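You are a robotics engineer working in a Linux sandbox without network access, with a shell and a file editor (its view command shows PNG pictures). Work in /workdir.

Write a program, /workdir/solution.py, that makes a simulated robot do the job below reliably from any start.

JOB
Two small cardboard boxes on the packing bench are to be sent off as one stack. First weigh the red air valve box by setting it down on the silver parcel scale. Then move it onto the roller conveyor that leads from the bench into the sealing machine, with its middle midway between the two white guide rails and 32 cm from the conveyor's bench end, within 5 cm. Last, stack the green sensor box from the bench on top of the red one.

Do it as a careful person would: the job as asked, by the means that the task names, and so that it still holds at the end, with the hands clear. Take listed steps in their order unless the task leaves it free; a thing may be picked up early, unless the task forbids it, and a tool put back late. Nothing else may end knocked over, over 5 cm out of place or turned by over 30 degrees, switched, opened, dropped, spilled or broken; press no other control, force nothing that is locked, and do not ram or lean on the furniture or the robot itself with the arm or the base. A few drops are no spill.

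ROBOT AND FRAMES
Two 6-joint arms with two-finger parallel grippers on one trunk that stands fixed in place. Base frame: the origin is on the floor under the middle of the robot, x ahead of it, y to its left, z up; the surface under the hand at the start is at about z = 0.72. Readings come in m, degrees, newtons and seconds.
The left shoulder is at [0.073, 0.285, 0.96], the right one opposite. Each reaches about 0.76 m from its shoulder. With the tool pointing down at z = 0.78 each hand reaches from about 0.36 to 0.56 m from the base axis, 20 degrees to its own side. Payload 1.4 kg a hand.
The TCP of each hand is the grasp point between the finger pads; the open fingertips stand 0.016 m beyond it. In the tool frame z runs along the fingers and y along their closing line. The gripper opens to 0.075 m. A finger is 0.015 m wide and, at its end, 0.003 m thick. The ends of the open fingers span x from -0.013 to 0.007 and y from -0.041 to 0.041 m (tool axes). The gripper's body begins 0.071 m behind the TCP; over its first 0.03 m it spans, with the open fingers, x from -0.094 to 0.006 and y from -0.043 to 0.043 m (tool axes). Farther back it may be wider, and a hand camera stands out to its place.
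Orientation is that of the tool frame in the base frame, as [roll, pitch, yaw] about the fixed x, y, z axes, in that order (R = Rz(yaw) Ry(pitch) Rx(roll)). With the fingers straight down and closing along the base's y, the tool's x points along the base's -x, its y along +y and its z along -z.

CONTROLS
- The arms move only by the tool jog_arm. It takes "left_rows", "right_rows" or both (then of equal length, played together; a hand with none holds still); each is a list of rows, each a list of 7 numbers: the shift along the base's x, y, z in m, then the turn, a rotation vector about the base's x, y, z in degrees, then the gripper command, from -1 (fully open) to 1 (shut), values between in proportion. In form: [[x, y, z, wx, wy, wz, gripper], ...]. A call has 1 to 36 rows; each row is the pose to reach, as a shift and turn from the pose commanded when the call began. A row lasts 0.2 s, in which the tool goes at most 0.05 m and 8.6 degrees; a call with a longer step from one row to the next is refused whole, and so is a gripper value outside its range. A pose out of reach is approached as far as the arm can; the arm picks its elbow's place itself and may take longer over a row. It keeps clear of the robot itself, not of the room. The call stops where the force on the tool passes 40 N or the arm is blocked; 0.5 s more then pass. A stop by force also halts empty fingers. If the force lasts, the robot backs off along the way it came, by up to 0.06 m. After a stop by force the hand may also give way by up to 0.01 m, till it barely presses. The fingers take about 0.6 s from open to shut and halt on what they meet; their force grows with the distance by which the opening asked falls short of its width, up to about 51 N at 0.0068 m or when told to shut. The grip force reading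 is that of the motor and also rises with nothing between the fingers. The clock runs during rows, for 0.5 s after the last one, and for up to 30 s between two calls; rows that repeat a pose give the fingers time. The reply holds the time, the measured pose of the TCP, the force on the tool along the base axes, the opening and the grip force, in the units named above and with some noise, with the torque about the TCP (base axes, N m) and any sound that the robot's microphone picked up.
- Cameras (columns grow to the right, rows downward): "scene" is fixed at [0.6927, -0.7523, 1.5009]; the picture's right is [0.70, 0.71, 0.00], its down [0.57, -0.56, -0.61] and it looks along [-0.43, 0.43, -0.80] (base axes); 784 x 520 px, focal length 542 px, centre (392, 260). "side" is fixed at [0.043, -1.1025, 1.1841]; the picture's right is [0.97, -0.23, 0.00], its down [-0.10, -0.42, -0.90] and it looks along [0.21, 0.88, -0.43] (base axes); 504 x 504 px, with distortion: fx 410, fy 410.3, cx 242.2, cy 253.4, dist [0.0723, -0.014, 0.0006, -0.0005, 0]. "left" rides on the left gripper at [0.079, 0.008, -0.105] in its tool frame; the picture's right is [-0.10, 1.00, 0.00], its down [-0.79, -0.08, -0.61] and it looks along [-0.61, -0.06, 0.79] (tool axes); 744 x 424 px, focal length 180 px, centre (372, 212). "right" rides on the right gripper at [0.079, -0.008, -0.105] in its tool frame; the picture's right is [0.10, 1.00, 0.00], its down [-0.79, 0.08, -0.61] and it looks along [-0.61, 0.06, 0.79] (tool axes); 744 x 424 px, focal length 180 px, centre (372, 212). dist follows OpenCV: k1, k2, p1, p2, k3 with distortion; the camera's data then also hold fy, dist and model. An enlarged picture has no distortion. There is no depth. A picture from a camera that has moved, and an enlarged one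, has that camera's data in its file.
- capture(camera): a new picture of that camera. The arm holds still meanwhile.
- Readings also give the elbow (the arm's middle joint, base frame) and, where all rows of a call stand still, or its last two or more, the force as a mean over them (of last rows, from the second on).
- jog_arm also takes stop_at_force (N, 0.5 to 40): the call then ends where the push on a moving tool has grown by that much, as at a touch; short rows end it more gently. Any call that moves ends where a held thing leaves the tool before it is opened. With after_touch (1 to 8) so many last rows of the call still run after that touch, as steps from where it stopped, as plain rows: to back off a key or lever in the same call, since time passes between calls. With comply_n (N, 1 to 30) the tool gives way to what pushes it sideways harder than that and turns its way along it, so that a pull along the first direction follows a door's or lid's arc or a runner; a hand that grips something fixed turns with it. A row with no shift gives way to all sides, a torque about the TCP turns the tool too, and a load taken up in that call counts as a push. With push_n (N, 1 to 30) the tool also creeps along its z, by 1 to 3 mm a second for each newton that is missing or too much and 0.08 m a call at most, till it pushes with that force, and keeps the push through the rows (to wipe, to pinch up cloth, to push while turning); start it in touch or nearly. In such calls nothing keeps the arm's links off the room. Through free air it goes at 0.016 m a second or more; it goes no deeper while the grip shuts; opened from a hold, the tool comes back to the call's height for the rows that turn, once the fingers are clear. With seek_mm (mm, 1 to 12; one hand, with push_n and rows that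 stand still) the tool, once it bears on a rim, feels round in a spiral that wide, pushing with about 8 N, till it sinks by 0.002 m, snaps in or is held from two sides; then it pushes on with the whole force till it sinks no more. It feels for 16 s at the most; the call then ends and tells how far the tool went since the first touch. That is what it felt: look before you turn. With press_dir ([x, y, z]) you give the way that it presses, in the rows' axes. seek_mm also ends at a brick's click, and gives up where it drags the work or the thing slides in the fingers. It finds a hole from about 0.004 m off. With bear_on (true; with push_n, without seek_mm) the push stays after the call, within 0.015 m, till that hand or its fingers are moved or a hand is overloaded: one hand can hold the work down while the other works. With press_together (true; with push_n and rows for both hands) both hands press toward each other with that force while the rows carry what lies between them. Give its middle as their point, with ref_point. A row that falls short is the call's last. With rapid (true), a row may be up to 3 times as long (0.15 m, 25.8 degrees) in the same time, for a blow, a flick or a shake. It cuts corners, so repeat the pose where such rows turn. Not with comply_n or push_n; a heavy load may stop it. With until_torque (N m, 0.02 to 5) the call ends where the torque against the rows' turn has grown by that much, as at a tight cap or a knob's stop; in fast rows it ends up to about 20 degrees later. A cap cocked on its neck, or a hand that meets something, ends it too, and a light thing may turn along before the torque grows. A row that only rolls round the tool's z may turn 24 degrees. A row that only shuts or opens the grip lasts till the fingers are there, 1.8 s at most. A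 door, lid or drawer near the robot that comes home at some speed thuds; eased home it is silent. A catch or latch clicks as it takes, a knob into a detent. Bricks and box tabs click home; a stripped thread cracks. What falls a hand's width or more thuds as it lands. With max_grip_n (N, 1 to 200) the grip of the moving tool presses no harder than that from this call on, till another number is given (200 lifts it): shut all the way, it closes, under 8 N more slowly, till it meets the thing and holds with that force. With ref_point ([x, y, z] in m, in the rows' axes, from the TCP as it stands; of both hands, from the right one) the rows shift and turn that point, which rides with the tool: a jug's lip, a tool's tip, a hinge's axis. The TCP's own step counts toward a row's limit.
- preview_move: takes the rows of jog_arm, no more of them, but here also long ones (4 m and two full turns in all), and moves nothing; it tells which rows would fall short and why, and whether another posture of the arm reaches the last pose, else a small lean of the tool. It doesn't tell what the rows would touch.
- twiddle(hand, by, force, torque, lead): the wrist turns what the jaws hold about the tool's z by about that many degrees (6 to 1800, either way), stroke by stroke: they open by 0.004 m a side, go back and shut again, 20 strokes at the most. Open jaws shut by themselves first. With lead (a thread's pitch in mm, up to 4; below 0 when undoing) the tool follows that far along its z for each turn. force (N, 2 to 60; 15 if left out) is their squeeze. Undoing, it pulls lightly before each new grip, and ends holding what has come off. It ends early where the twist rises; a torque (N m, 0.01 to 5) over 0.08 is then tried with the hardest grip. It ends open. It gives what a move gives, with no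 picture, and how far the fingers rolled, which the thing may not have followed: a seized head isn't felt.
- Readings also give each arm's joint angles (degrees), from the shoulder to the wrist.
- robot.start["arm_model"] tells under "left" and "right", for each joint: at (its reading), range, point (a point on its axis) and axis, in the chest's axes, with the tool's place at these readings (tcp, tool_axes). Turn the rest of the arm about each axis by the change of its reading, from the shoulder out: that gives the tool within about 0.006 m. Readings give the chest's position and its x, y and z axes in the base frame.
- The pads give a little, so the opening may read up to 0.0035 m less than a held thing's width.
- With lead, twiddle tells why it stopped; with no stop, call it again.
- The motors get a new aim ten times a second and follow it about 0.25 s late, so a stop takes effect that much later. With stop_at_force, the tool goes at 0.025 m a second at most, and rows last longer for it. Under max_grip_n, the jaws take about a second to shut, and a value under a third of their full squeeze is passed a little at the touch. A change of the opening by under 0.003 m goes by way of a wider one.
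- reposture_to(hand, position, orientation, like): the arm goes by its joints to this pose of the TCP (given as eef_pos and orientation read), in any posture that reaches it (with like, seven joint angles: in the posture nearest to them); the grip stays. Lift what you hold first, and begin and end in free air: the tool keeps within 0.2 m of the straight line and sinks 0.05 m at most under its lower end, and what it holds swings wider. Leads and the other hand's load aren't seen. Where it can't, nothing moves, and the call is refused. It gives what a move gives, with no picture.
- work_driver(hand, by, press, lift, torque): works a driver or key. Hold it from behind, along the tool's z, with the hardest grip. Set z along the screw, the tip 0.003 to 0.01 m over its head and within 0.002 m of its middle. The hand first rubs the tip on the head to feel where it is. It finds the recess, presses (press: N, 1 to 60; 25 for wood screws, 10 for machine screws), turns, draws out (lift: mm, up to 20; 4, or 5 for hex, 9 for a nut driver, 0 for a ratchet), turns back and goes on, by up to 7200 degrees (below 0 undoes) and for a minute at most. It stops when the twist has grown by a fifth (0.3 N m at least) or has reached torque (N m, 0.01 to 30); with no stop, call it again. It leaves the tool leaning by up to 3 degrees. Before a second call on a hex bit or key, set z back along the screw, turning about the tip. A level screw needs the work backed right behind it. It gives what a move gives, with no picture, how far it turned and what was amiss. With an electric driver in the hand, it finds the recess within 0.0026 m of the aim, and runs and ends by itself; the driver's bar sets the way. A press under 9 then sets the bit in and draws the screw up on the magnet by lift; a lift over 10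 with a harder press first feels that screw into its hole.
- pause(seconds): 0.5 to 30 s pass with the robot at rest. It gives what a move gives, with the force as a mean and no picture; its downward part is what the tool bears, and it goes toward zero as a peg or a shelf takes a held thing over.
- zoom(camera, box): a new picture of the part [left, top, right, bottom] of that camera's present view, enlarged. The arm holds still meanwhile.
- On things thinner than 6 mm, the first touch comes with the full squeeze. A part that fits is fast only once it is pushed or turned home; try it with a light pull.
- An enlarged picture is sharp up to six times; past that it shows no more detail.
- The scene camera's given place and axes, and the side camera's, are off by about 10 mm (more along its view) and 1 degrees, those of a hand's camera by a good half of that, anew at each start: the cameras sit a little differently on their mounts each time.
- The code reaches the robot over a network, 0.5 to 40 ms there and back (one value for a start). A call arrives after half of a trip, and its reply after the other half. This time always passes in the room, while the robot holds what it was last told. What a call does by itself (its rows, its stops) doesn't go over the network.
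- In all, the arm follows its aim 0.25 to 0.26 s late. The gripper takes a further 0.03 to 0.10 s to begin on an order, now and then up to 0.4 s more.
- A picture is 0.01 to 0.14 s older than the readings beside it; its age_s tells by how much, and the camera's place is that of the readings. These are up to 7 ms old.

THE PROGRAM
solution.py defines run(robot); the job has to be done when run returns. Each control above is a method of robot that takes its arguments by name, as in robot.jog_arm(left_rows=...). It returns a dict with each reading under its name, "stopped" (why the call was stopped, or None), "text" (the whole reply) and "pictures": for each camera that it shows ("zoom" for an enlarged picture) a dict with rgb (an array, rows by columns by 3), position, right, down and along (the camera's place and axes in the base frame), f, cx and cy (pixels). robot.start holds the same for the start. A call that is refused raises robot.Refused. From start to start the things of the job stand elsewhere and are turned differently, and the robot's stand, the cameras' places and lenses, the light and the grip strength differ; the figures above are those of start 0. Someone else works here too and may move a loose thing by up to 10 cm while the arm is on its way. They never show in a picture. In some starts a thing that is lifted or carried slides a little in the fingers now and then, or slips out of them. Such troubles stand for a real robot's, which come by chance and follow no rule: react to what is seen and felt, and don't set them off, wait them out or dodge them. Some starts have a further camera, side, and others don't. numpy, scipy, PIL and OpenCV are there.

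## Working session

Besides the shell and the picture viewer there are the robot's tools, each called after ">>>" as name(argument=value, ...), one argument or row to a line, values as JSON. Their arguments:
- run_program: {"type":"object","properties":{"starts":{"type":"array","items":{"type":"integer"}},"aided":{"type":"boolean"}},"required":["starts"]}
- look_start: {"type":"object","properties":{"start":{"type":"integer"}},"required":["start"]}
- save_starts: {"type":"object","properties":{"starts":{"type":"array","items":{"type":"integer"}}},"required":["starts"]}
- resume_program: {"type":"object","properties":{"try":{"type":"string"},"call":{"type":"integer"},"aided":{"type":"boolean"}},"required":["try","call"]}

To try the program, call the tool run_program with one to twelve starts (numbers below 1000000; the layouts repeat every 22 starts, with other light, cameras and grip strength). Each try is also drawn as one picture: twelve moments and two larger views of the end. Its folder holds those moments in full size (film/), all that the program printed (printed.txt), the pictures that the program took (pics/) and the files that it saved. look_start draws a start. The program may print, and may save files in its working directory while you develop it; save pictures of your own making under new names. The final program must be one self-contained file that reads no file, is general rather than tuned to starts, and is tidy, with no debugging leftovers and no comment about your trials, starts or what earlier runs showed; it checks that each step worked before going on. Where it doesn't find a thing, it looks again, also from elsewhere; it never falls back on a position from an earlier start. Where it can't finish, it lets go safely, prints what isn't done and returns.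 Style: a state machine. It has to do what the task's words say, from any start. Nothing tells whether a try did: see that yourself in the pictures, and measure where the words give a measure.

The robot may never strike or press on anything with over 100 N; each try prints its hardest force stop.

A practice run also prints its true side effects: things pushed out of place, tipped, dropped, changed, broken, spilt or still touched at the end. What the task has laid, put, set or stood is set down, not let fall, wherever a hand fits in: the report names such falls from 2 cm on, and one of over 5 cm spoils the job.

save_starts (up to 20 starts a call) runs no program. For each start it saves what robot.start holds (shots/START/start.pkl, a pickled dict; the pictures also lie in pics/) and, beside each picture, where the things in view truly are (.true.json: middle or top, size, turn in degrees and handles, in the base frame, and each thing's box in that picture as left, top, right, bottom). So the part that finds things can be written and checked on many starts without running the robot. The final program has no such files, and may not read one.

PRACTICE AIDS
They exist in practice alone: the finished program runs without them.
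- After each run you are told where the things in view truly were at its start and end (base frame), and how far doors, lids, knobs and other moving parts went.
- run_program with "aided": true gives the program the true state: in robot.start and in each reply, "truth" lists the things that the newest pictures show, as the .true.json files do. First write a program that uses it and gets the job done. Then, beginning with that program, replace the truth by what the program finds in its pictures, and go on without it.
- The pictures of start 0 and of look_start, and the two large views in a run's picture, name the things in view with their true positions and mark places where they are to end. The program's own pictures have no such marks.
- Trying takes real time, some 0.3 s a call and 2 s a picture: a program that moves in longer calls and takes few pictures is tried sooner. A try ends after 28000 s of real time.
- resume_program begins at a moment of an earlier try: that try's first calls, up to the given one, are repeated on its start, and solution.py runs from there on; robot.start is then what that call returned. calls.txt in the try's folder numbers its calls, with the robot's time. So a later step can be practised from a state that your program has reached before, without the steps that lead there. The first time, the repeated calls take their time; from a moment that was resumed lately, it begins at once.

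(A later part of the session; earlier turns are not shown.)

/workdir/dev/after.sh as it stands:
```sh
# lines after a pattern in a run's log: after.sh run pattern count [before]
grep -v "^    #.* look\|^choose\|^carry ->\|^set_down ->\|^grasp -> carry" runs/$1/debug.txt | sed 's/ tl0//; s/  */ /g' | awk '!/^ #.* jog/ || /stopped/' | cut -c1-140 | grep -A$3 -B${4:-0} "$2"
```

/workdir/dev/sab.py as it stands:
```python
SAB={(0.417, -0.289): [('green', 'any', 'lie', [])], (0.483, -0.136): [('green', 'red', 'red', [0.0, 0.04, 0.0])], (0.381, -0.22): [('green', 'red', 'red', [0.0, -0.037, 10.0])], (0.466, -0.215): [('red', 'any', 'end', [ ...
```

>>> run_program(
  starts=[4,7,11,18,1],
  aided=true,
)

```text
start 4: the program ran to its end; ended at 251 s after 174 calls; force stops 0; side effects: none; picture: runs/025_start4/film.png
truly, at the start (base frame, m): parts pack middle [0.417, -0.289, 0.747], turned 93.0 degrees; parcel scale pan top [0.423, -0.5, 0.74], turned 90.0 degrees; infeed conveyor top [0.025, -0.536, 0.72], turned 90.0 degrees; parts pack middle [0.548, -0.278, 0.742], turned 168.0 degrees; measuring jug middle [0.45, 0.18, 0.794], turned 70.0 degrees; parcel scale middle [0.441, -0.5, 0.731], turned 90.0 degrees; second infeed roller middle [0.247, -0.568, 0.698], turned to 0.0 degrees (shut 0.0, open 360.0); third infeed roller middle [0.185, -0.568, 0.698], turned to 0.0 degrees (shut 0.0, open 360.0); first infeed roller middle [0.308, -0.568, 0.698], turned to 0.0 degrees (shut 0.0, open 360.0); fourth infeed roller middle [0.124, -0.568, 0.698], turned to 0.0 degrees (shut 0.0, open 360.0); parcel scale tare button middle [0.527, -0.445, 0.741], slid to -0.0 (shut 0.0, open 0.002); fifth infeed roller middle [0.062, -0.568,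 0.698], turned to 0.0 degrees (shut 0.0, open 360.0)
truly, at the end (base frame, m): parts pack middle [0.031, -0.534, 0.745], turned -2.0 degrees; parcel scale pan top [0.423, -0.5, 0.74], turned 90.0 degrees; infeed conveyor top [0.025, -0.536, 0.72], turned 90.0 degrees; parts pack middle [0.031, -0.537, 0.79], turned -1.0 degrees; pen pot middle [0.43, 0.59, 0.771], turned 90.0 degrees; measuring jug middle [0.45, 0.18, 0.794], turned 70.0 degrees; parcel scale middle [0.441, -0.5, 0.731], turned 90.0 degrees; spray bottle trigger middle [0.595, 0.558, 0.947], turned to -0.0 degrees (shut 0.0, open 20.0); parcel scale tare button middle [0.527, -0.445, 0.741], slid to -0.0 (shut 0.0, open 0.002); first infeed roller middle [0.308, -0.568, 0.698], turned to 0.0 degrees (shut 0.0, open 360.0); second infeed roller middle [0.247, -0.568, 0.698], turned to 0.0 degrees (shut 0.0, open 360.0); third infeed roller middle [0.185, -0.568, 0.698], turned to 0.0 degrees (shut 0.0, open 360.0); fourth infeed roller middle [0.124, -0.568, 0.698], turned to 0.0 degrees (shut 0.0, open 360.0); spray bottle middle [0.63, 0.57, 0.857], turned 20.0 degrees
truly, parts that move: second infeed roller turns from 0 (shut) to 360 (open) degrees: 0 at the start, 0 to 0 on the way, 0 at the end; third infeed roller turns from 0 (shut) to 360 (open) degrees: 0 at the start, 0 to 0 on the way, 0 at the end; first infeed roller turns from 0 (shut) to 360 (open) degrees: 0 at the start, 0 to 0 on the way, 0 at the end; fourth infeed roller turns from 0 (shut) to 360 (open) degrees: 0 at the start, 0 to 0 on the way, 0 at the end; parcel scale tare button slides from 0 (shut) to 2 (open) mm: -0 at the start, -0 to -0 on the way, -0 at the end; fifth infeed roller turns from 0 (shut) to 360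 (open) degrees: 0 at the start, 0 to 0 on the way, 0 at the end; spray bottle trigger turns from 0 (shut) to 20 (open) degrees: -0 at the start, -0 to -0 on the way, -0 at the end; sixth infeed roller turns from 0 (shut) to 360 (open) degrees: 0 at the start, 0 to 0 on the way, -0 at the end
carry: stopped in row 8 (right hand): the held thing left the tool; the commanded pose is now the measured one
The red box has left the hand.
The red box is weighed.
set_down: stopped in row 15 (right hand): the held thing left the tool; the commanded pose is now the measured one
The red box has left the hand.
set_down: the arm fell short
recover: the arm fell short
Done: the red box is weighed and lies on the conveyor, with the green box on top.

start 7: the program ran to its end; ended at 250 s after 153 calls; force stops 0; side effects: pack tipped; pack was dropped, not set down; picture: runs/025_start7/film.png
truly, at the start (base frame, m): parts pack middle [0.483, -0.136, 0.747], turned -10.0 degrees; parcel scale pan top [0.462, -0.451, 0.74], turned 90.0 degrees; infeed conveyor top [0.025, -0.537, 0.72], turned 90.0 degrees; parts pack middle [0.437, -0.256, 0.742], turned 17.0 degrees; measuring jug middle [0.45, 0.18, 0.794], turned 70.0 degrees; spray bottle trigger middle [0.596, 0.557, 0.947], turned to -0.0 degrees (shut 0.0, open 20.0); pen pot middle [0.43, 0.59, 0.771], turned 90.0 degrees; parcel scale middle [0.48, -0.451, 0.731], turned 90.0 degrees; first infeed roller middle [0.308, -0.568, 0.698], turned to 0.0 degrees (shut 0.0, open 360.0); second infeed roller middle [0.247, -0.568, 0.698], turned to 0.0 degrees (shut 0.0, open 360.0); third infeed roller middle [0.185, -0.568, 0.698], turned to 0.0 degrees (shut 0.0, open 360.0); dispatch card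 middle [0.635, 0.35, 0.723], turned 86.0 degrees; spray bottle middle [0.63, 0.57, 0.857], turned 20.0 degrees; fourth infeed roller middle [0.124, -0.568, 0.698], turned to 0.0 degrees (shut 0.0, open 360.0); parcel scale tare button middle [0.566, -0.396, 0.741], slid to -0.0 (shut 0.0, open 0.002); fifth infeed roller middle [0.062, -0.568, 0.698], turned to 0.0 degrees (shut 0.0, open 360.0)
truly, at the end (base frame, m): parts pack middle [0.028, -0.54, 0.745], turned 0.0 degrees; parcel scale pan top [0.462, -0.451, 0.74], turned 90.0 degrees; infeed conveyor top [0.025, -0.537, 0.72], turned 90.0 degrees; parts pack middle [0.104, -0.468, 0.747], turned 0.0 degrees; pen pot middle [0.43, 0.59, 0.771], turned 90.0 degrees; parcel scale middle [0.48, -0.451, 0.731], turned 90.0 degrees; measuring jug middle [0.45, 0.18, 0.794], turned 70.0 degrees; spray bottle trigger middle [0.596, 0.557, 0.947], turned to -0.0 degrees (shut 0.0, open 20.0); parcel scale tare button middle [0.566, -0.396, 0.741], slid to -0.0 (shut 0.0, open 0.002); first infeed roller middle [0.308, -0.568, 0.698], turned to 0.0 degrees (shut 0.0, open 360.0); second infeed roller middle [0.247, -0.568, 0.698], turned to 0.0 degrees (shut 0.0, open 360.0); third infeed roller middle [0.185, -0.568, 0.698], turned to 0.0 degrees (shut 0.0, open 360.0); fourth infeed roller middle [0.124, -0.568, 0.698], turned to -0.0 degrees (shut 0.0, open 360.0); spray bottle middle [0.63, 0.57, 0.857], turned 20.0 degrees
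truly, parts that move: spray bottle trigger turns from 0 (shut) to 20 (open) degrees: -0 at the start, -0 to -0 on the way, -0 at the end; first infeed roller turns from 0 (shut) to 360 (open) degrees: 0 at the start, 0 to 0 on the way, 0 at the end; second infeed roller turns from 0 (shut) to 360 (open) degrees: 0 at the start, 0 to 0 on the way, 0 at the end; third infeed roller turns from 0 (shut) to 360 (open) degrees: 0 at the start, 0 to 0 on the way, 0 at the end; fourth infeed roller turns from 0 (shut) to 360 (open) degrees: 0 at the start, 0 to 0 on the way, -0 at the end; parcel scale tare button slides from 0 (shut) to 2 (open) mm: -0 at the start, -0 to -0 on the way, -0 at the end; fifth infeed roller turns from 0 (shut) to 360 (open) degrees: 0 at the start, -0.1 to 0 on the way, -0.1 at the end; sixth infeed roller turns from 0 (shut) to 360 (open) degrees: 0 at the start, -0.7 to 0 on the way, -0.7 at the end
The red box is weighed.
carry: test drop
The green box has left the hand.
draw_nearer: the arm fell short
draw_nearer: the arm fell short
approach: the arm fell short
Not done: stacking the green box on it

start 11: the program ran to its end; ended at 257 s after 173 calls; force stops 0; side effects: pack tipped; picture: runs/025_start11/film.png
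truly, at the start (base frame, m): parts pack middle [0.381, -0.22, 0.747], turned 98.0 degrees; parcel scale pan top [0.426, -0.5, 0.74], turned 90.0 degrees; infeed conveyor top [0.025, -0.537, 0.72], turned 90.0 degrees; parts pack middle [0.542, -0.262, 0.742], turned 35.0 degrees; measuring jug middle [0.45, 0.18, 0.794], turned 70.0 degrees; parcel scale middle [0.444, -0.5, 0.731], turned 90.0 degrees; parcel scale tare button middle [0.53, -0.445, 0.741], slid to -0.0 (shut 0.0, open 0.002); first infeed roller middle [0.308, -0.568, 0.698], turned to 0.0 degrees (shut 0.0, open 360.0); second infeed roller middle [0.247, -0.568, 0.698], turned to 0.0 degrees (shut 0.0, open 360.0); third infeed roller middle [0.185, -0.568, 0.698], turned to 0.0 degrees (shut 0.0, open 360.0); fourth infeed roller middle [0.124, -0.568, 0.698], turned to 0.0 degrees (shut 0.0, open 360.0); fifth infeed roller middle [0.062, -0.568, 0.698], turned to 0.0 degrees (shut 0.0, open 360.0); sixth infeed roller middle [0.001, -0.568, 0.698], turned to 0.0 degrees (shut 0.0, open 360.0)
truly, at the end (base frame, m): parts pack middle [0.029, -0.539, 0.745], turned -1.0 degrees; parcel scale pan top [0.426, -0.5, 0.74], turned 90.0 degrees; infeed conveyor top [0.025, -0.537, 0.72], turned 90.0 degrees; parts pack middle [0.2, -0.598, 0.748], turned 0.0 degrees; pen pot middle [0.43, 0.59, 0.771], turned 90.0 degrees; parcel scale middle [0.444, -0.5, 0.731], turned 90.0 degrees; measuring jug middle [0.45, 0.18, 0.794], turned 70.0 degrees; spray bottle trigger middle [0.596, 0.557, 0.947], turned to -0.0 degrees (shut 0.0, open 20.0); parcel scale tare button middle [0.53, -0.445, 0.741], slid to -0.0 (shut 0.0, open 0.002); first infeed roller middle [0.308, -0.568, 0.698], turned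 to 0.0 degrees (shut 0.0, open 360.0); second infeed roller middle [0.247, -0.568, 0.698], turned to 0.8 degrees (shut 0.0, open 360.0); third infeed roller middle [0.185, -0.568, 0.698], turned to 0.0 degrees (shut 0.0, open 360.0); fourth infeed roller middle [0.124, -0.568, 0.698], turned to -0.0 degrees (shut 0.0, open 360.0); spray bottle middle [0.63, 0.57, 0.857], turned 20.0 degrees
truly, parts that move: parcel scale tare button slides from 0 (shut) to 2 (open) mm: -0 at the start, -0 to -0 on the way, -0 at the end; first infeed roller turns from 0 (shut) to 360 (open) degrees: 0 at the start, 0 to 0 on the way, 0 at the end; second infeed roller turns from 0 (shut) to 360 (open) degrees: 0 at the start, 0 to 0.8 on the way, 0.8 at the end; third infeed roller turns from 0 (shut) to 360 (open) degrees: 0 at the start, 0 to 0 on the way, 0 at the end; fourth infeed roller turns from 0 (shut) to 360 (open) degrees: 0 at the start, 0 to 0 on the way, -0 at the end; fifth infeed roller turns from 0 (shut) to 360 (open) degrees: 0 at the start, 0 to 0 on the way, -0 at the end; sixth infeed roller turns from 0 (shut) to 360 (open) degrees: 0 at the start, 0 to 0 on the way, -0 at the end; spray bottle trigger turns from 0 (shut) to 20 (open) degrees: -0 at the start, -0 to -0 on the way, -0 at the end
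The red box is weighed.
set_down: stopped in row 12 (right hand): the held thing left the tool; the commanded pose is now the measured one
The red box has left the hand.
carry: test drop
The green box has left the hand.
set_down: stopped in row 8 (right hand): the held thing left the tool; the commanded pose is now the measured one
The green box has left the hand.
The green box is nowhere to be seen.
Not done: stacking the green box on it

start 18: the program ran to its end; ended at 160 s after 111 calls; force stops 0; side effects: none; picture: runs/025_start18/film.png
truly, at the start (base frame, m): parts pack middle [0.466, -0.215, 0.747], turned -12.0 degrees; parcel scale pan top [0.462, -0.431, 0.74], turned 90.0 degrees; infeed conveyor top [0.025, -0.536, 0.72], turned 90.0 degrees; parts pack middle [0.551, -0.085, 0.742], turned -33.0 degrees; measuring jug middle [0.45, 0.18, 0.794], turned 70.0 degrees; parcel scale middle [0.48, -0.431, 0.731], turned 90.0 degrees; second infeed roller middle [0.247, -0.568, 0.698], turned to 0.0 degrees (shut 0.0, open 360.0); first infeed roller middle [0.308, -0.568, 0.698], turned to 0.0 degrees (shut 0.0, open 360.0); third infeed roller middle [0.185, -0.568, 0.698], turned to 0.0 degrees (shut 0.0, open 360.0); parcel scale tare button middle [0.566, -0.376, 0.741], slid to -0.0 (shut 0.0, open 0.002); fourth infeed roller middle [0.124, -0.568, 0.698], turned to 0.0 degrees (shut 0.0, open 360.0)
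truly, at the end (base frame, m): parts pack middle [0.029, -0.534, 0.745], turned 180.0 degrees; parcel scale pan top [0.462, -0.431, 0.74], turned 90.0 degrees; infeed conveyor top [0.025, -0.536, 0.72], turned 90.0 degrees; parts pack middle [0.031, -0.534, 0.79], turned 179.0 degrees; pen pot middle [0.43, 0.59, 0.771], turned 90.0 degrees; parcel scale middle [0.48, -0.431, 0.731], turned 90.0 degrees; measuring jug middle [0.45, 0.18, 0.794], turned 70.0 degrees; spray bottle trigger middle [0.595, 0.558, 0.947], turned to -0.0 degrees (shut 0.0, open 20.0); parcel scale tare button middle [0.566, -0.376, 0.741], slid to -0.0 (shut 0.0, open 0.002); first infeed roller middle [0.308, -0.568, 0.698], turned to 0.0 degrees (shut 0.0, open 360.0); second infeed roller middle [0.247, -0.568, 0.698], turned to 0.0 degrees (shut 0.0, open 360.0); third infeed roller middle [0.185, -0.568, 0.698], turned to 0.0 degrees (shut 0.0, open 360.0); fourth infeed roller middle [0.124, -0.568, 0.698], turned to 0.0 degrees (shut 0.0, open 360.0); spray bottle middle [0.63, 0.57, 0.857], turned 20.0 degrees
truly, parts that move: second infeed roller turns from 0 (shut) to 360 (open) degrees: 0 at the start, 0 to 0 on the way, 0 at the end; first infeed roller turns from 0 (shut) to 360 (open) degrees: 0 at the start, 0 to 0 on the way, 0 at the end; third infeed roller turns from 0 (shut) to 360 (open) degrees: 0 at the start, 0 to 0 on the way, 0 at the end; parcel scale tare button slides from 0 (shut) to 2 (open) mm: -0 at the start, -0 to -0 on the way, -0 at the end; fourth infeed roller turns from 0 (shut) to 360 (open) degrees: 0 at the start, 0 to 0 on the way, 0 at the end; spray bottle trigger turns from 0 (shut) to 20 (open) degrees: -0 at the start, -0 to -0 on the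 way, -0 at the end; fifth infeed roller turns from 0 (shut) to 360 (open) degrees: 0 at the start, 0 to 0 on the way, -0 at the end; sixth infeed roller turns from 0 (shut) to 360 (open) degrees: 0 at the start, 0 to 0 on the way, 0 at the end
The red box is weighed.
Done: the red box is weighed and lies on the conveyor, with the green box on top.

start 1: the program ran to its end; ended at 326 s after 224 calls; force stops 1, the hardest at 40 N; side effects: none; picture: runs/025_start1/film.png
truly, at the start (base frame, m): parts pack middle [0.452, -0.229, 0.747], turned -172.0 degrees; parcel scale pan top [0.425, -0.55, 0.74], turned 90.0 degrees; infeed conveyor top [0.025, -0.586, 0.72], turned 90.0 degrees; parts pack middle [0.592, -0.365, 0.742], turned 110.0 degrees; measuring jug middle [0.45, 0.13, 0.794], turned 70.0 degrees; parcel scale middle [0.443, -0.55, 0.731], turned 90.0 degrees; second infeed roller middle [0.247, -0.618, 0.698], turned to 0.0 degrees (shut 0.0, open 360.0); parcel scale tare button middle [0.529, -0.495, 0.741], slid to -0.0 (shut 0.0, open 0.002); first infeed roller middle [0.308, -0.618, 0.698], turned to 0.0 degrees (shut 0.0, open 360.0); third infeed roller middle [0.185, -0.618, 0.698], turned to 0.0 degrees (shut 0.0, open 360.0); fourth infeed roller middle [0.124, -0.618, 0.698], turned to 0.0 degrees (shut 0.0, open 360.0); fifth infeed roller middle [0.062, -0.618, 0.698], turned to 0.0 degrees (shut 0.0, open 360.0); sixth infeed roller middle [0.001, -0.618, 0.698], turned to 0.0 degrees (shut 0.0, open 360.0)
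truly, at the end (base frame, m): parts pack middle [0.035, -0.589, 0.745], turned 180.0 degrees; parcel scale pan top [0.425, -0.55, 0.74], turned 90.0 degrees; infeed conveyor top [0.025, -0.586, 0.72], turned 90.0 degrees; parts pack middle [0.037, -0.583, 0.79], turned 1.0 degrees; pen pot middle [0.43, 0.54, 0.771], turned 90.0 degrees; spray bottle trigger middle [0.596, 0.507, 0.947], turned to -0.0 degrees (shut 0.0, open 20.0); parcel scale middle [0.443, -0.55, 0.731], turned 90.0 degrees; measuring jug middle [0.45, 0.13, 0.794], turned 70.0 degrees; parcel scale tare button middle [0.529, -0.495, 0.741], slid to -0.0 (shut 0.0, open 0.002); spray bottle middle [0.63, 0.52, 0.857], turned 20.0 degrees; first infeed roller middle [0.308, -0.618, 0.698], turned to 0.0 degrees (shut 0.0, open 360.0); second infeed roller middle [0.247, -0.618, 0.698], turned to 0.0 degrees (shut 0.0, open 360.0); third infeed roller middle [0.185, -0.618, 0.698], turned to 0.0 degrees (shut 0.0, open 360.0)
truly, parts that move: second infeed roller turns from 0 (shut) to 360 (open) degrees: 0 at the start, 0 to 0 on the way, 0 at the end; parcel scale tare button slides from 0 (shut) to 2 (open) mm: -0 at the start, -0 to -0 on the way, -0 at the end; first infeed roller turns from 0 (shut) to 360 (open) degrees: 0 at the start, 0 to 0 on the way, 0 at the end; third infeed roller turns from 0 (shut) to 360 (open) degrees: 0 at the start, 0 to 0 on the way, 0 at the end; fourth infeed roller turns from 0 (shut) to 360 (open) degrees: 0 at the start, 0 to 0 on the way, 0 at the end; fifth infeed roller turns from 0 (shut) to 360 (open) degrees: 0 at the start, 0 to 0 on the way, 0 at the end; sixth infeed roller turns from 0 (shut) to 360 (open) degrees: 0 at the start, 0 to 0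 on the way, 0 at the end; spray bottle trigger turns from 0 (shut) to 20 (open) degrees: -0 at the start, -0 to -0 on the way, -0 at the end
The red box is weighed.
set_down: the arm fell short
recover: the arm fell short
set_down: the arm fell short
grasp: stopped in row 3 (right hand): the held thing left the tool; the commanded pose is now the measured one
The green box has left the hand.
set_down: stopped in row 8 (right hand): the held thing left the tool; the commanded pose is now the measured one
The green box has left the hand.
Done: the red box is weighed and lies on the conveyor, with the green box on top.
```

```bash
cd /workdir; for r in 025_start4 025_start11 025_start1 022_start1037; do echo == $r; grep "jog\|held\|target" runs/$r/debug.txt | sed 's/  */ /g' | cut -c1-110 | grep -B4 "the held thing\|hand): the h\|hand): th" | head -16; done
```

```text
== 025_start4
 #16 jog r 3 p [ 417. -290.1 746.4] F [-1.3 -0.1 1.1] o 60.3 26.9 
 #17 jog r 3 p [ 410.4 -290. 776.6] F [ 0.2 -0.4 -5.5] o 60.3 27.4 
 held [ 0.5 -0.7 0.5] [-0.3 0. -0.1] q [85.2 85.2]
 target [ 410.2 -510.3 765. ] 90 scale
 #19 jog r 11 p [ 371. -408.4 826.5] F [-2.7 1.9 -0.4] o 27.4 0.0 stopped in row 8 (right hand): the held thin
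--
 #59 jog r 3 p [ 403.5 -501.7 793.6] F [-3.8 2.1 -4.1] o 59.8 28.0 
 held [-2.7 -0.2 -4.3] [ 1.3 0.5 -0. ] q [90.9 90.9]
 target [ 22.6 -549.3 745. ] 0 conveyor
 target [ 22.6 -549.3 745. ] 0 conveyor
 #61 jog r 15 p [ 62.5 -571.4 806.3] F [-1.2 2.6 -1.7] o 39.4 0.0 stopped in row 15 (right hand): the held thi
== 025_start11
 #52 jog r 1 p [ 428. -506.7 803.1] F [-0.9 0.7 -4.8] o 59.8 26.6 
 held [-0.9 0.1 -0.8] [ 0.3 0.2 -0.2] q [97.9 97.9]
 target [ 27.2 -552.6 745. ] 0 conveyor
 target [ 27.2 -552.6 745. ] 0 conveyor
 #54 jog r 16 p [ 179.3 -611.1 811.2] F [-2.3 4.8 0.3] o 30.7 0.0 stopped in row 12 (right hand): the held thi
--
 #134 jog r 3 p [ 124.7 -620. 802.6] F [ 0.7 -2.6 -4.2] o 39.8 27.2 
 held [13.2 -0.1 16. ] [-90.6 0.3 0.1] q [95.8 95.8]
 target [ 428.4 -134.2 763. ] 30 bench
 target [ 428.4 -134.2 763. ] 30 bench
 #136 jog r 25 p [ 266.7 -582.4 838.1] F [-0.8 1.8 -0.3] o 10.4 0.1 stopped in row 8 (right hand): the held th
== 025_start1
 target [ 447.8 -230.1 763. ] 0 bench
 #116 jog r 3 p [ 447.4 -243.6 788.4] F [-1.8 0.7 -0.3] o 39.6 28.9 
 #117 jog r 11 p [ 448.9 -239.4 762.6] F [-1.7 -2. 4.9] o 39.6 28.7 
 #118 jog r 5 p [ 449.4 -239.8 761.4] F [-2.5 -2. 9. ] o 39.6 28.6 
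 #119 jog r 3 p [ 446.8 -239. 758.9] F [-6.8 1.7 3. ] o 61.9 0.5 stopped in row 1 (right hand): the force on t
--
 #152 jog r 4 p [ 455.5 -240.9 820.8] F [0.2 0.9 2.3] o 74.9 0.1 ['stops so far:1, the hardest at 40 N']
 #153 jog r 1 p [ 448.7 -245.3 809.4] F [5. 0.7 0.6] o 74.9 0.0 ['stops so far:1, the hardest at 40 N']
 #155 jog r 8 p [ 450.7 -245.4 763.9] F [0.1 0.5 2.1] o 74.9 0.1 ['stops so far:1, the hardest at 40 N']
 #157 jog r 3 p [ 447.8 -244.7 762.2] F [-4. -0.1 0.5] o 39.6 29.3 ['stops so far:1, the hardest at 40 N']
 #158 jog r 3 p [ 443.7 -244.4 794.9] F [ 3. -0.1 2.6] o 4.0 0.0 stopped in row 3 (right hand): the held thing
--
 #171 jog r 1 p [ 441.4 -245.2 803. ] F [ 0.3 0.6 -4. ] o 39.6 29.4 ['stops so far:1, the hardest at 40 N']
 held [ 0.9 -0. 13.9] [90. -0.5 -0.2] q [97.2 97.2]
 target [ 447.8 -230.1 763. ] 180 bench
 target [ 447.8 -230.1 763. ] 180 bench
== 022_start1037
 #69 jog l 1 p [554.1 393.6 789.7] F [-0.5 -0.8 0.3] o 74.9 0.2 
 #71 jog l 8 p [556.1 396.9 748.1] F [-9.4 -1.6 1.2] o 74.9 0.0 
 #73 jog l 3 p [559. 398.1 748.5] F [2.8 1.1 1.1] o 54.9 30.1 
 #74 jog l 3 p [550.8 396.8 770.3] F [ 0.4 0. -3.4] o 54.9 30.0 
 #75 jog l 1 p [564. 398.2 799.3] F [ 1.2 0.8 -0.7] o 20.3 0.2 stopped in row 1 (left hand): the held thing le
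```

```bash
cd /workdir; echo == 7; sh dev/after.sh 025_start7 SABOTAGE 45 | sed 's/ tilt.*//' | cut -c1-170; echo == 11;  sh dev/after.sh 025_start11 SABOTAGE 48 | sed 's/ tilt.*//'
```

```text
== 7
SABOTAGE ('green', 'red', 'red', [0.0, 0.04, 0.0])
recover -> look_again 
look_again -> choose red b [ 27.9 -544.1 745. ] y0 l0 err[-0.1 -4.1 0. ] 0.1 green [ 36. -474. 747.5] y180 l90u[ 0. 1. -0.] err[6. 5. 0.5] -
 sight True green [ 35. -472.7 750.4] y-0 l85u[ 0. -1. 0.1] err[5. 6.3 3.4] -0.4 tl90 q [27.7 84.7]
approach -> choose 
 sight True green [ 35.4 -470.9 751.2] y-0 l83u[ 0. -1. 0.1] err[5.4 8.1 4.2] -0.5 tl90 q [52.9 56.3]
approach -> draw_nearer drag 9.1 [-140. 1.1 0. ] [65.9 -2.7 27.5] [-90.4 0. 0. ]
recover -> choose 
 sight True green [ 35. -470.9 751.2] y-0 l83u[ 0. -1. 0.1] err[5. 8.1 4.2] -0.4 tl90 q [54.7 57.9]
approach -> draw_nearer drag 7.7 [-140. 1.1 0. ] [65.9 -3.7 27.4] [-90.5 0. 0. ]
 sight False green [ 35. -470.9 751.2] y-0 l83u[ 0. -1. 0.1] err[5. 8.1 4.2] -0.4 tl90 q [0. 0.]
 sight True green [ 35.4 -470.4 747.5] y180 l90u[-0. 1. 0.] err[5.4 8.6 0.5] -0.1 tl90 q [48.8 79.8]
draw_nearer -> choose 
 sight True green [ 35.8 -469.2 747.5] y180 l90u[ 0. 1. -0.] err[5.8 9.8 0.5] -0.5 tl90 q [86.3 86.3]
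approach -> draw_nearer drag 10.9 [140. -0.3 0. ] [-57.9 -6.7 26.5] [-40.1 45. -90. ]
 sight True green [ 33.4 -476.8 744.3] y180 l87u[-0.1 1. 0.1] err[ 3.4 2.2 -2.7] -0.2 tl90 q [87.9 87.9]
 sight True green [ 30.7 -477.8 747.3] y179 l84u[-0.1 1. 0.1] err[0.7 1.2 0.3] -0.7 tl90 q [78.1 86.8]
 sight True green [ 69. -477.2 749.4] y175 l84u[-0.3 0.9 0.1] err[ 1. -4.2 -1.6] -2.6 tl89 q [44.8 72.9]
 sight True green [ 76.1 -465.5 747.5] y1 l90u[ 0. -1. 0.] err[0.1 6.5 0.5] -0.4 tl90 q [ 4.2 92.4]
draw_nearer -> choose 
 sight True green [ 75.3 -462.9 747.5] y1 l90u[ 0. -1. -0.] err[-0.7 9.1 0.5] -0.0 tl90 q [94.4 94.4]
approach -> draw_nearer drag 8.8 [132. -46.6 0. ] [-66.2 15.7 27.5] [-89.4 0. 0. ]
 sight False green [ 75.3 -462.9 747.5] y1 l90u[ 0. -1. -0.] err[-0.7 9.1 0.5] -0.0 tl90 q [0. 0.]
recover -> choose 
recover -> choose 
 sight True green [ 74.5 -466.6 747.5] y1 l90u[ 0. -1. 0.] err[-1.5 5.4 0.5] -0.3 tl90 q [92.1 92.1]
approach -> draw_nearer drag 10.5 [140. 2.4 0. ] [-53.3 -6.4 28.7] [-39. 35. -90.]
 sight True green [ 77.3 -472.4 747.5] y-0 l90u[-0. -1. 0.] err[ 1.3 -0.4 0.5] -1.4 tl90 q [76.7 76.7]
 sight True green [ 76.4 -474.4 747.5] y-0 l90u[ 0. -1. -0.] err[ 0.4 -2.4 0.5] -1.2 tl90 q [78.7 80.3]
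 sight True green [ 103.8 -472.9 747.5] y178 l90u[ 0. 1. -0.] err[ 0.8 -4.9 0.5] -1.7 tl90 q [67.9 79.6]
 sight True green [ 105.1 -461.7 747.5] y180 l90u[-0. 1. 0.] err[1.1 6.3 0.5] -0.4 tl90 q [ 6.7 97.9]
draw_nearer -> choose 
 sight True green [ 104. -461.6 747.5] y180 l90u[-0. 1. -0.] err[0. 6.4 0.5] -0.5 tl90 q [96.3 96.3]
approach -> give_up 
give_up -> None 
== 11
SABOTAGE ('green', 'red', 'red', [0.0, -0.037, 10.0])
recover -> look_again 
look_again -> search red b [ 8.6 -560.7 745. ] y0 l0 err[-20.4 -21.7 0. ] 1.1 none scale [ 427.8 -508.5 740. ] y1 l0 err[ 1.8 -8.5 -0. ] 1.4
 find green box scene 0.77
search -> choose red b [ 8.6 -560.7 745. ] y0 l0 err[-20.4 -21.7 0. ] 1.1 green [ 30.2 -599.4 747.5] y23 l90u[-0. 1. -0.] err[ 0.2 15.6 0.5]
 sight True green [ 19.7 -623.9 747.5] y24 l90u[-0. 1. 0.] err[-10.3 -8.9 0.5] 0.7 tl90 q [ 4.6 64.4]
approach -> choose 
 sight True green [ 15.6 -626.6 747.5] y23 l90u[0. 1. 0.] err[-14.4 -11.6 0.5] 0.5 tl90 q [70.5 70.6]
approach -> draw_nearer drag 6.0 [99.8 6.4 0. ] [-59.1 -8. 24.8] [ 23.7 35. 180. ]
 sight True green [ 12.6 -629.2 758.9] y24 l96u[ 0. 1. -0.1] err[-17.4 -14.2 11.9] 0.9 tl90 q [72. 72.]
 sight True green [ 10.5 -629.6 759.1] y24 l95u[ 0. 1. -0.1] err[-19.5 -14.6 12.1] 0.7 tl90 q [78.4 78.4]
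 sight True green [ 41.7 -631.1 757.7] y20 l95u[ 0.1 1. -0.1] err[-16.3 -17.1 10.7] 1.3 tl90 q [56.4 56.7]
 sight True green [ 73.8 -629.4 756.3] y17 l96u[ 0. 1. -0.1] err[-14.2 -17.4 9.3] 0.6 tl90 q [59.4 60.3]
 sight True green [ 109.1 -625. 754. ] y16 l97u[-0. 1. -0.1] err[-12.9 -16. 6. ] 0.6 tl90 q [67. 67.6]
 sight True green [ 102.8 -622.3 747.5] y16 l90u[ 0. 1. -0.] err[-17.2 -13.3 0.5] 2.3 tl89 q [92.4 93.5]
draw_nearer -> choose 
 sight True green [ 107.6 -626.5 747.5] y16 l90u[ 0. 1. -0.] err[-12.4 -17.5 0.5] 1.6 tl89 q [98.6 98.6]
approach -> grasp hold [13.5 16.5 -0. ] [ 0. -90. 0.]
 sight True green [ 110.8 -627.1 747.5] y16 l90u[-0. 1. -0.] err[ -9.2 -18.1 0.5] 1.7 tl89 q [96.8 96.8]
 sight True green [ 112.6 -627.1 747.5] y16 l90u[-0. 1. -0.] err[ -7.4 -18.1 0.5] 2.0 tl89 q [94.4 94.4]
 held [13.2 -0.1 16. ] [-90.6 0.3 0.1] q [95.8 95.8]
 target [ 428.4 -134.2 763. ] 30 bench
 target [ 428.4 -134.2 763. ] 30 bench
 #136 jog r 25 p [ 266.7 -582.4 838.1] F [-0.8 1.8 -0.3] o 10.4 0.1 stopped in row 8 (right hand): the held thing left the tool; the command
recover -> look_again 
look_again -> search red b [ 8.6 -560.7 745. ] y0 l0 err[-20.4 -21.7 0. ] 1.1 none scale [ 427.8 -508.5 740. ] y1 l0 err[ 1.8 -8.5 -0. ] 1.4
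 find green box scene 0.34
 find green box side 0.15
 find green box right 0.19
 find green box scene 0.33
 find green box side 0.16
 find green box right 0.09
 find green box right 0.0
 find green box right 0.41
 find green box right 0.19
 find green box right 0.0
 find green box left 0.0
 find green box left 0.09
 find green box left 0.0
search -> give_up red b [ 8.6 -560.7 745. ] y0 l0 err[-20.4 -21.7 0. ] 1.1 none scale [ 427.8 -508.5 740. ] y1 l0 err[ 1.8 -8.5 -0. ] 1.4 tl
give_up -> None 
```

```bash
cd /workdir; ls; ls src dev runs; wc -l src/*; cat dev/build.sh
```

```text
dev
pics
runs
shots
solution.py
src
src_v1
src_v2
start0
dev:
after.sh
brief.sh
build.sh
calib.py
common.py
debug.py
ed.py
exp_drag.py
finger.py
finger2.py
hv.py
kin.py
lib.py
mean_left.npy
mean_right.npy
mksab.py
probe.py
s1.png
s2.png
sab.py
sheet.png
sheet.py
sum.sh
t_box.py
t_box2.py
t_box3.py
t_conv.py
t_drag.py
t_far.py
t_fing.py
t_hand.py
t_lean.py
t_p4.py
t_plan.py
t_q.py
t_rail.py
t_rel.py
t_right.py
t_scale.py
tab.py
views.png
views.py
vv.py
x_conv.py

runs:
003_start0
004_start0
005_start0
006_start0
006_start12
006_start17
006_start19
006_start3
006_start5
007_start4
008_start4
009_start11
009_start7
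010_start12
010_start3
011_start12
011_start14
012_start8
013_start8
014_start12
014_start14
015_start13
015_start16
015_start20
015_start5
016_start4
016_start8
017_start26
017_start30
018_start26
018_start30
019_start26
019_start30
020_start24
020_start31
020_start37
020_start39
020_start41
021_start1000
021_start1008
021_start1011
021_start1012
021_start1013
021_start1018
022_start1036
022_start1037
022_start1038
022_start1039
022_start1041
022_start1042
022_start1043
022_start1045
022_start1046
022_start1047
022_start1048
022_start1049
023_start11
023_start18
023_start4
023_start7
024_start4
025_start1
025_start11
025_start18
025_start4
025_start7

src:
a_geometry.py
b_view.py
c_box.py
d_scale.py
e_conveyor.py
f_fingers.py
g_linkage.py
h_arm.py
i_planning.py
j_world.py
k_job.py
  124 src/a_geometry.py
  186 src/b_view.py
  192 src/c_box.py
   81 src/d_scale.py
  110 src/e_conveyor.py
   47 src/f_fingers.py
   79 src/g_linkage.py
  149 src/h_arm.py
  217 src/i_planning.py
  160 src/j_world.py
  519 src/k_job.py
 1864 total
cd /workdir; cat src/[a-y]_*.py > dev/lib.py
if [ "$1" = final ]; then cp dev/lib.py solution.py; elif [ "$1" = debug ]; then cat dev/lib.py dev/debug.py dev/sab.py > solution.py; fi
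```

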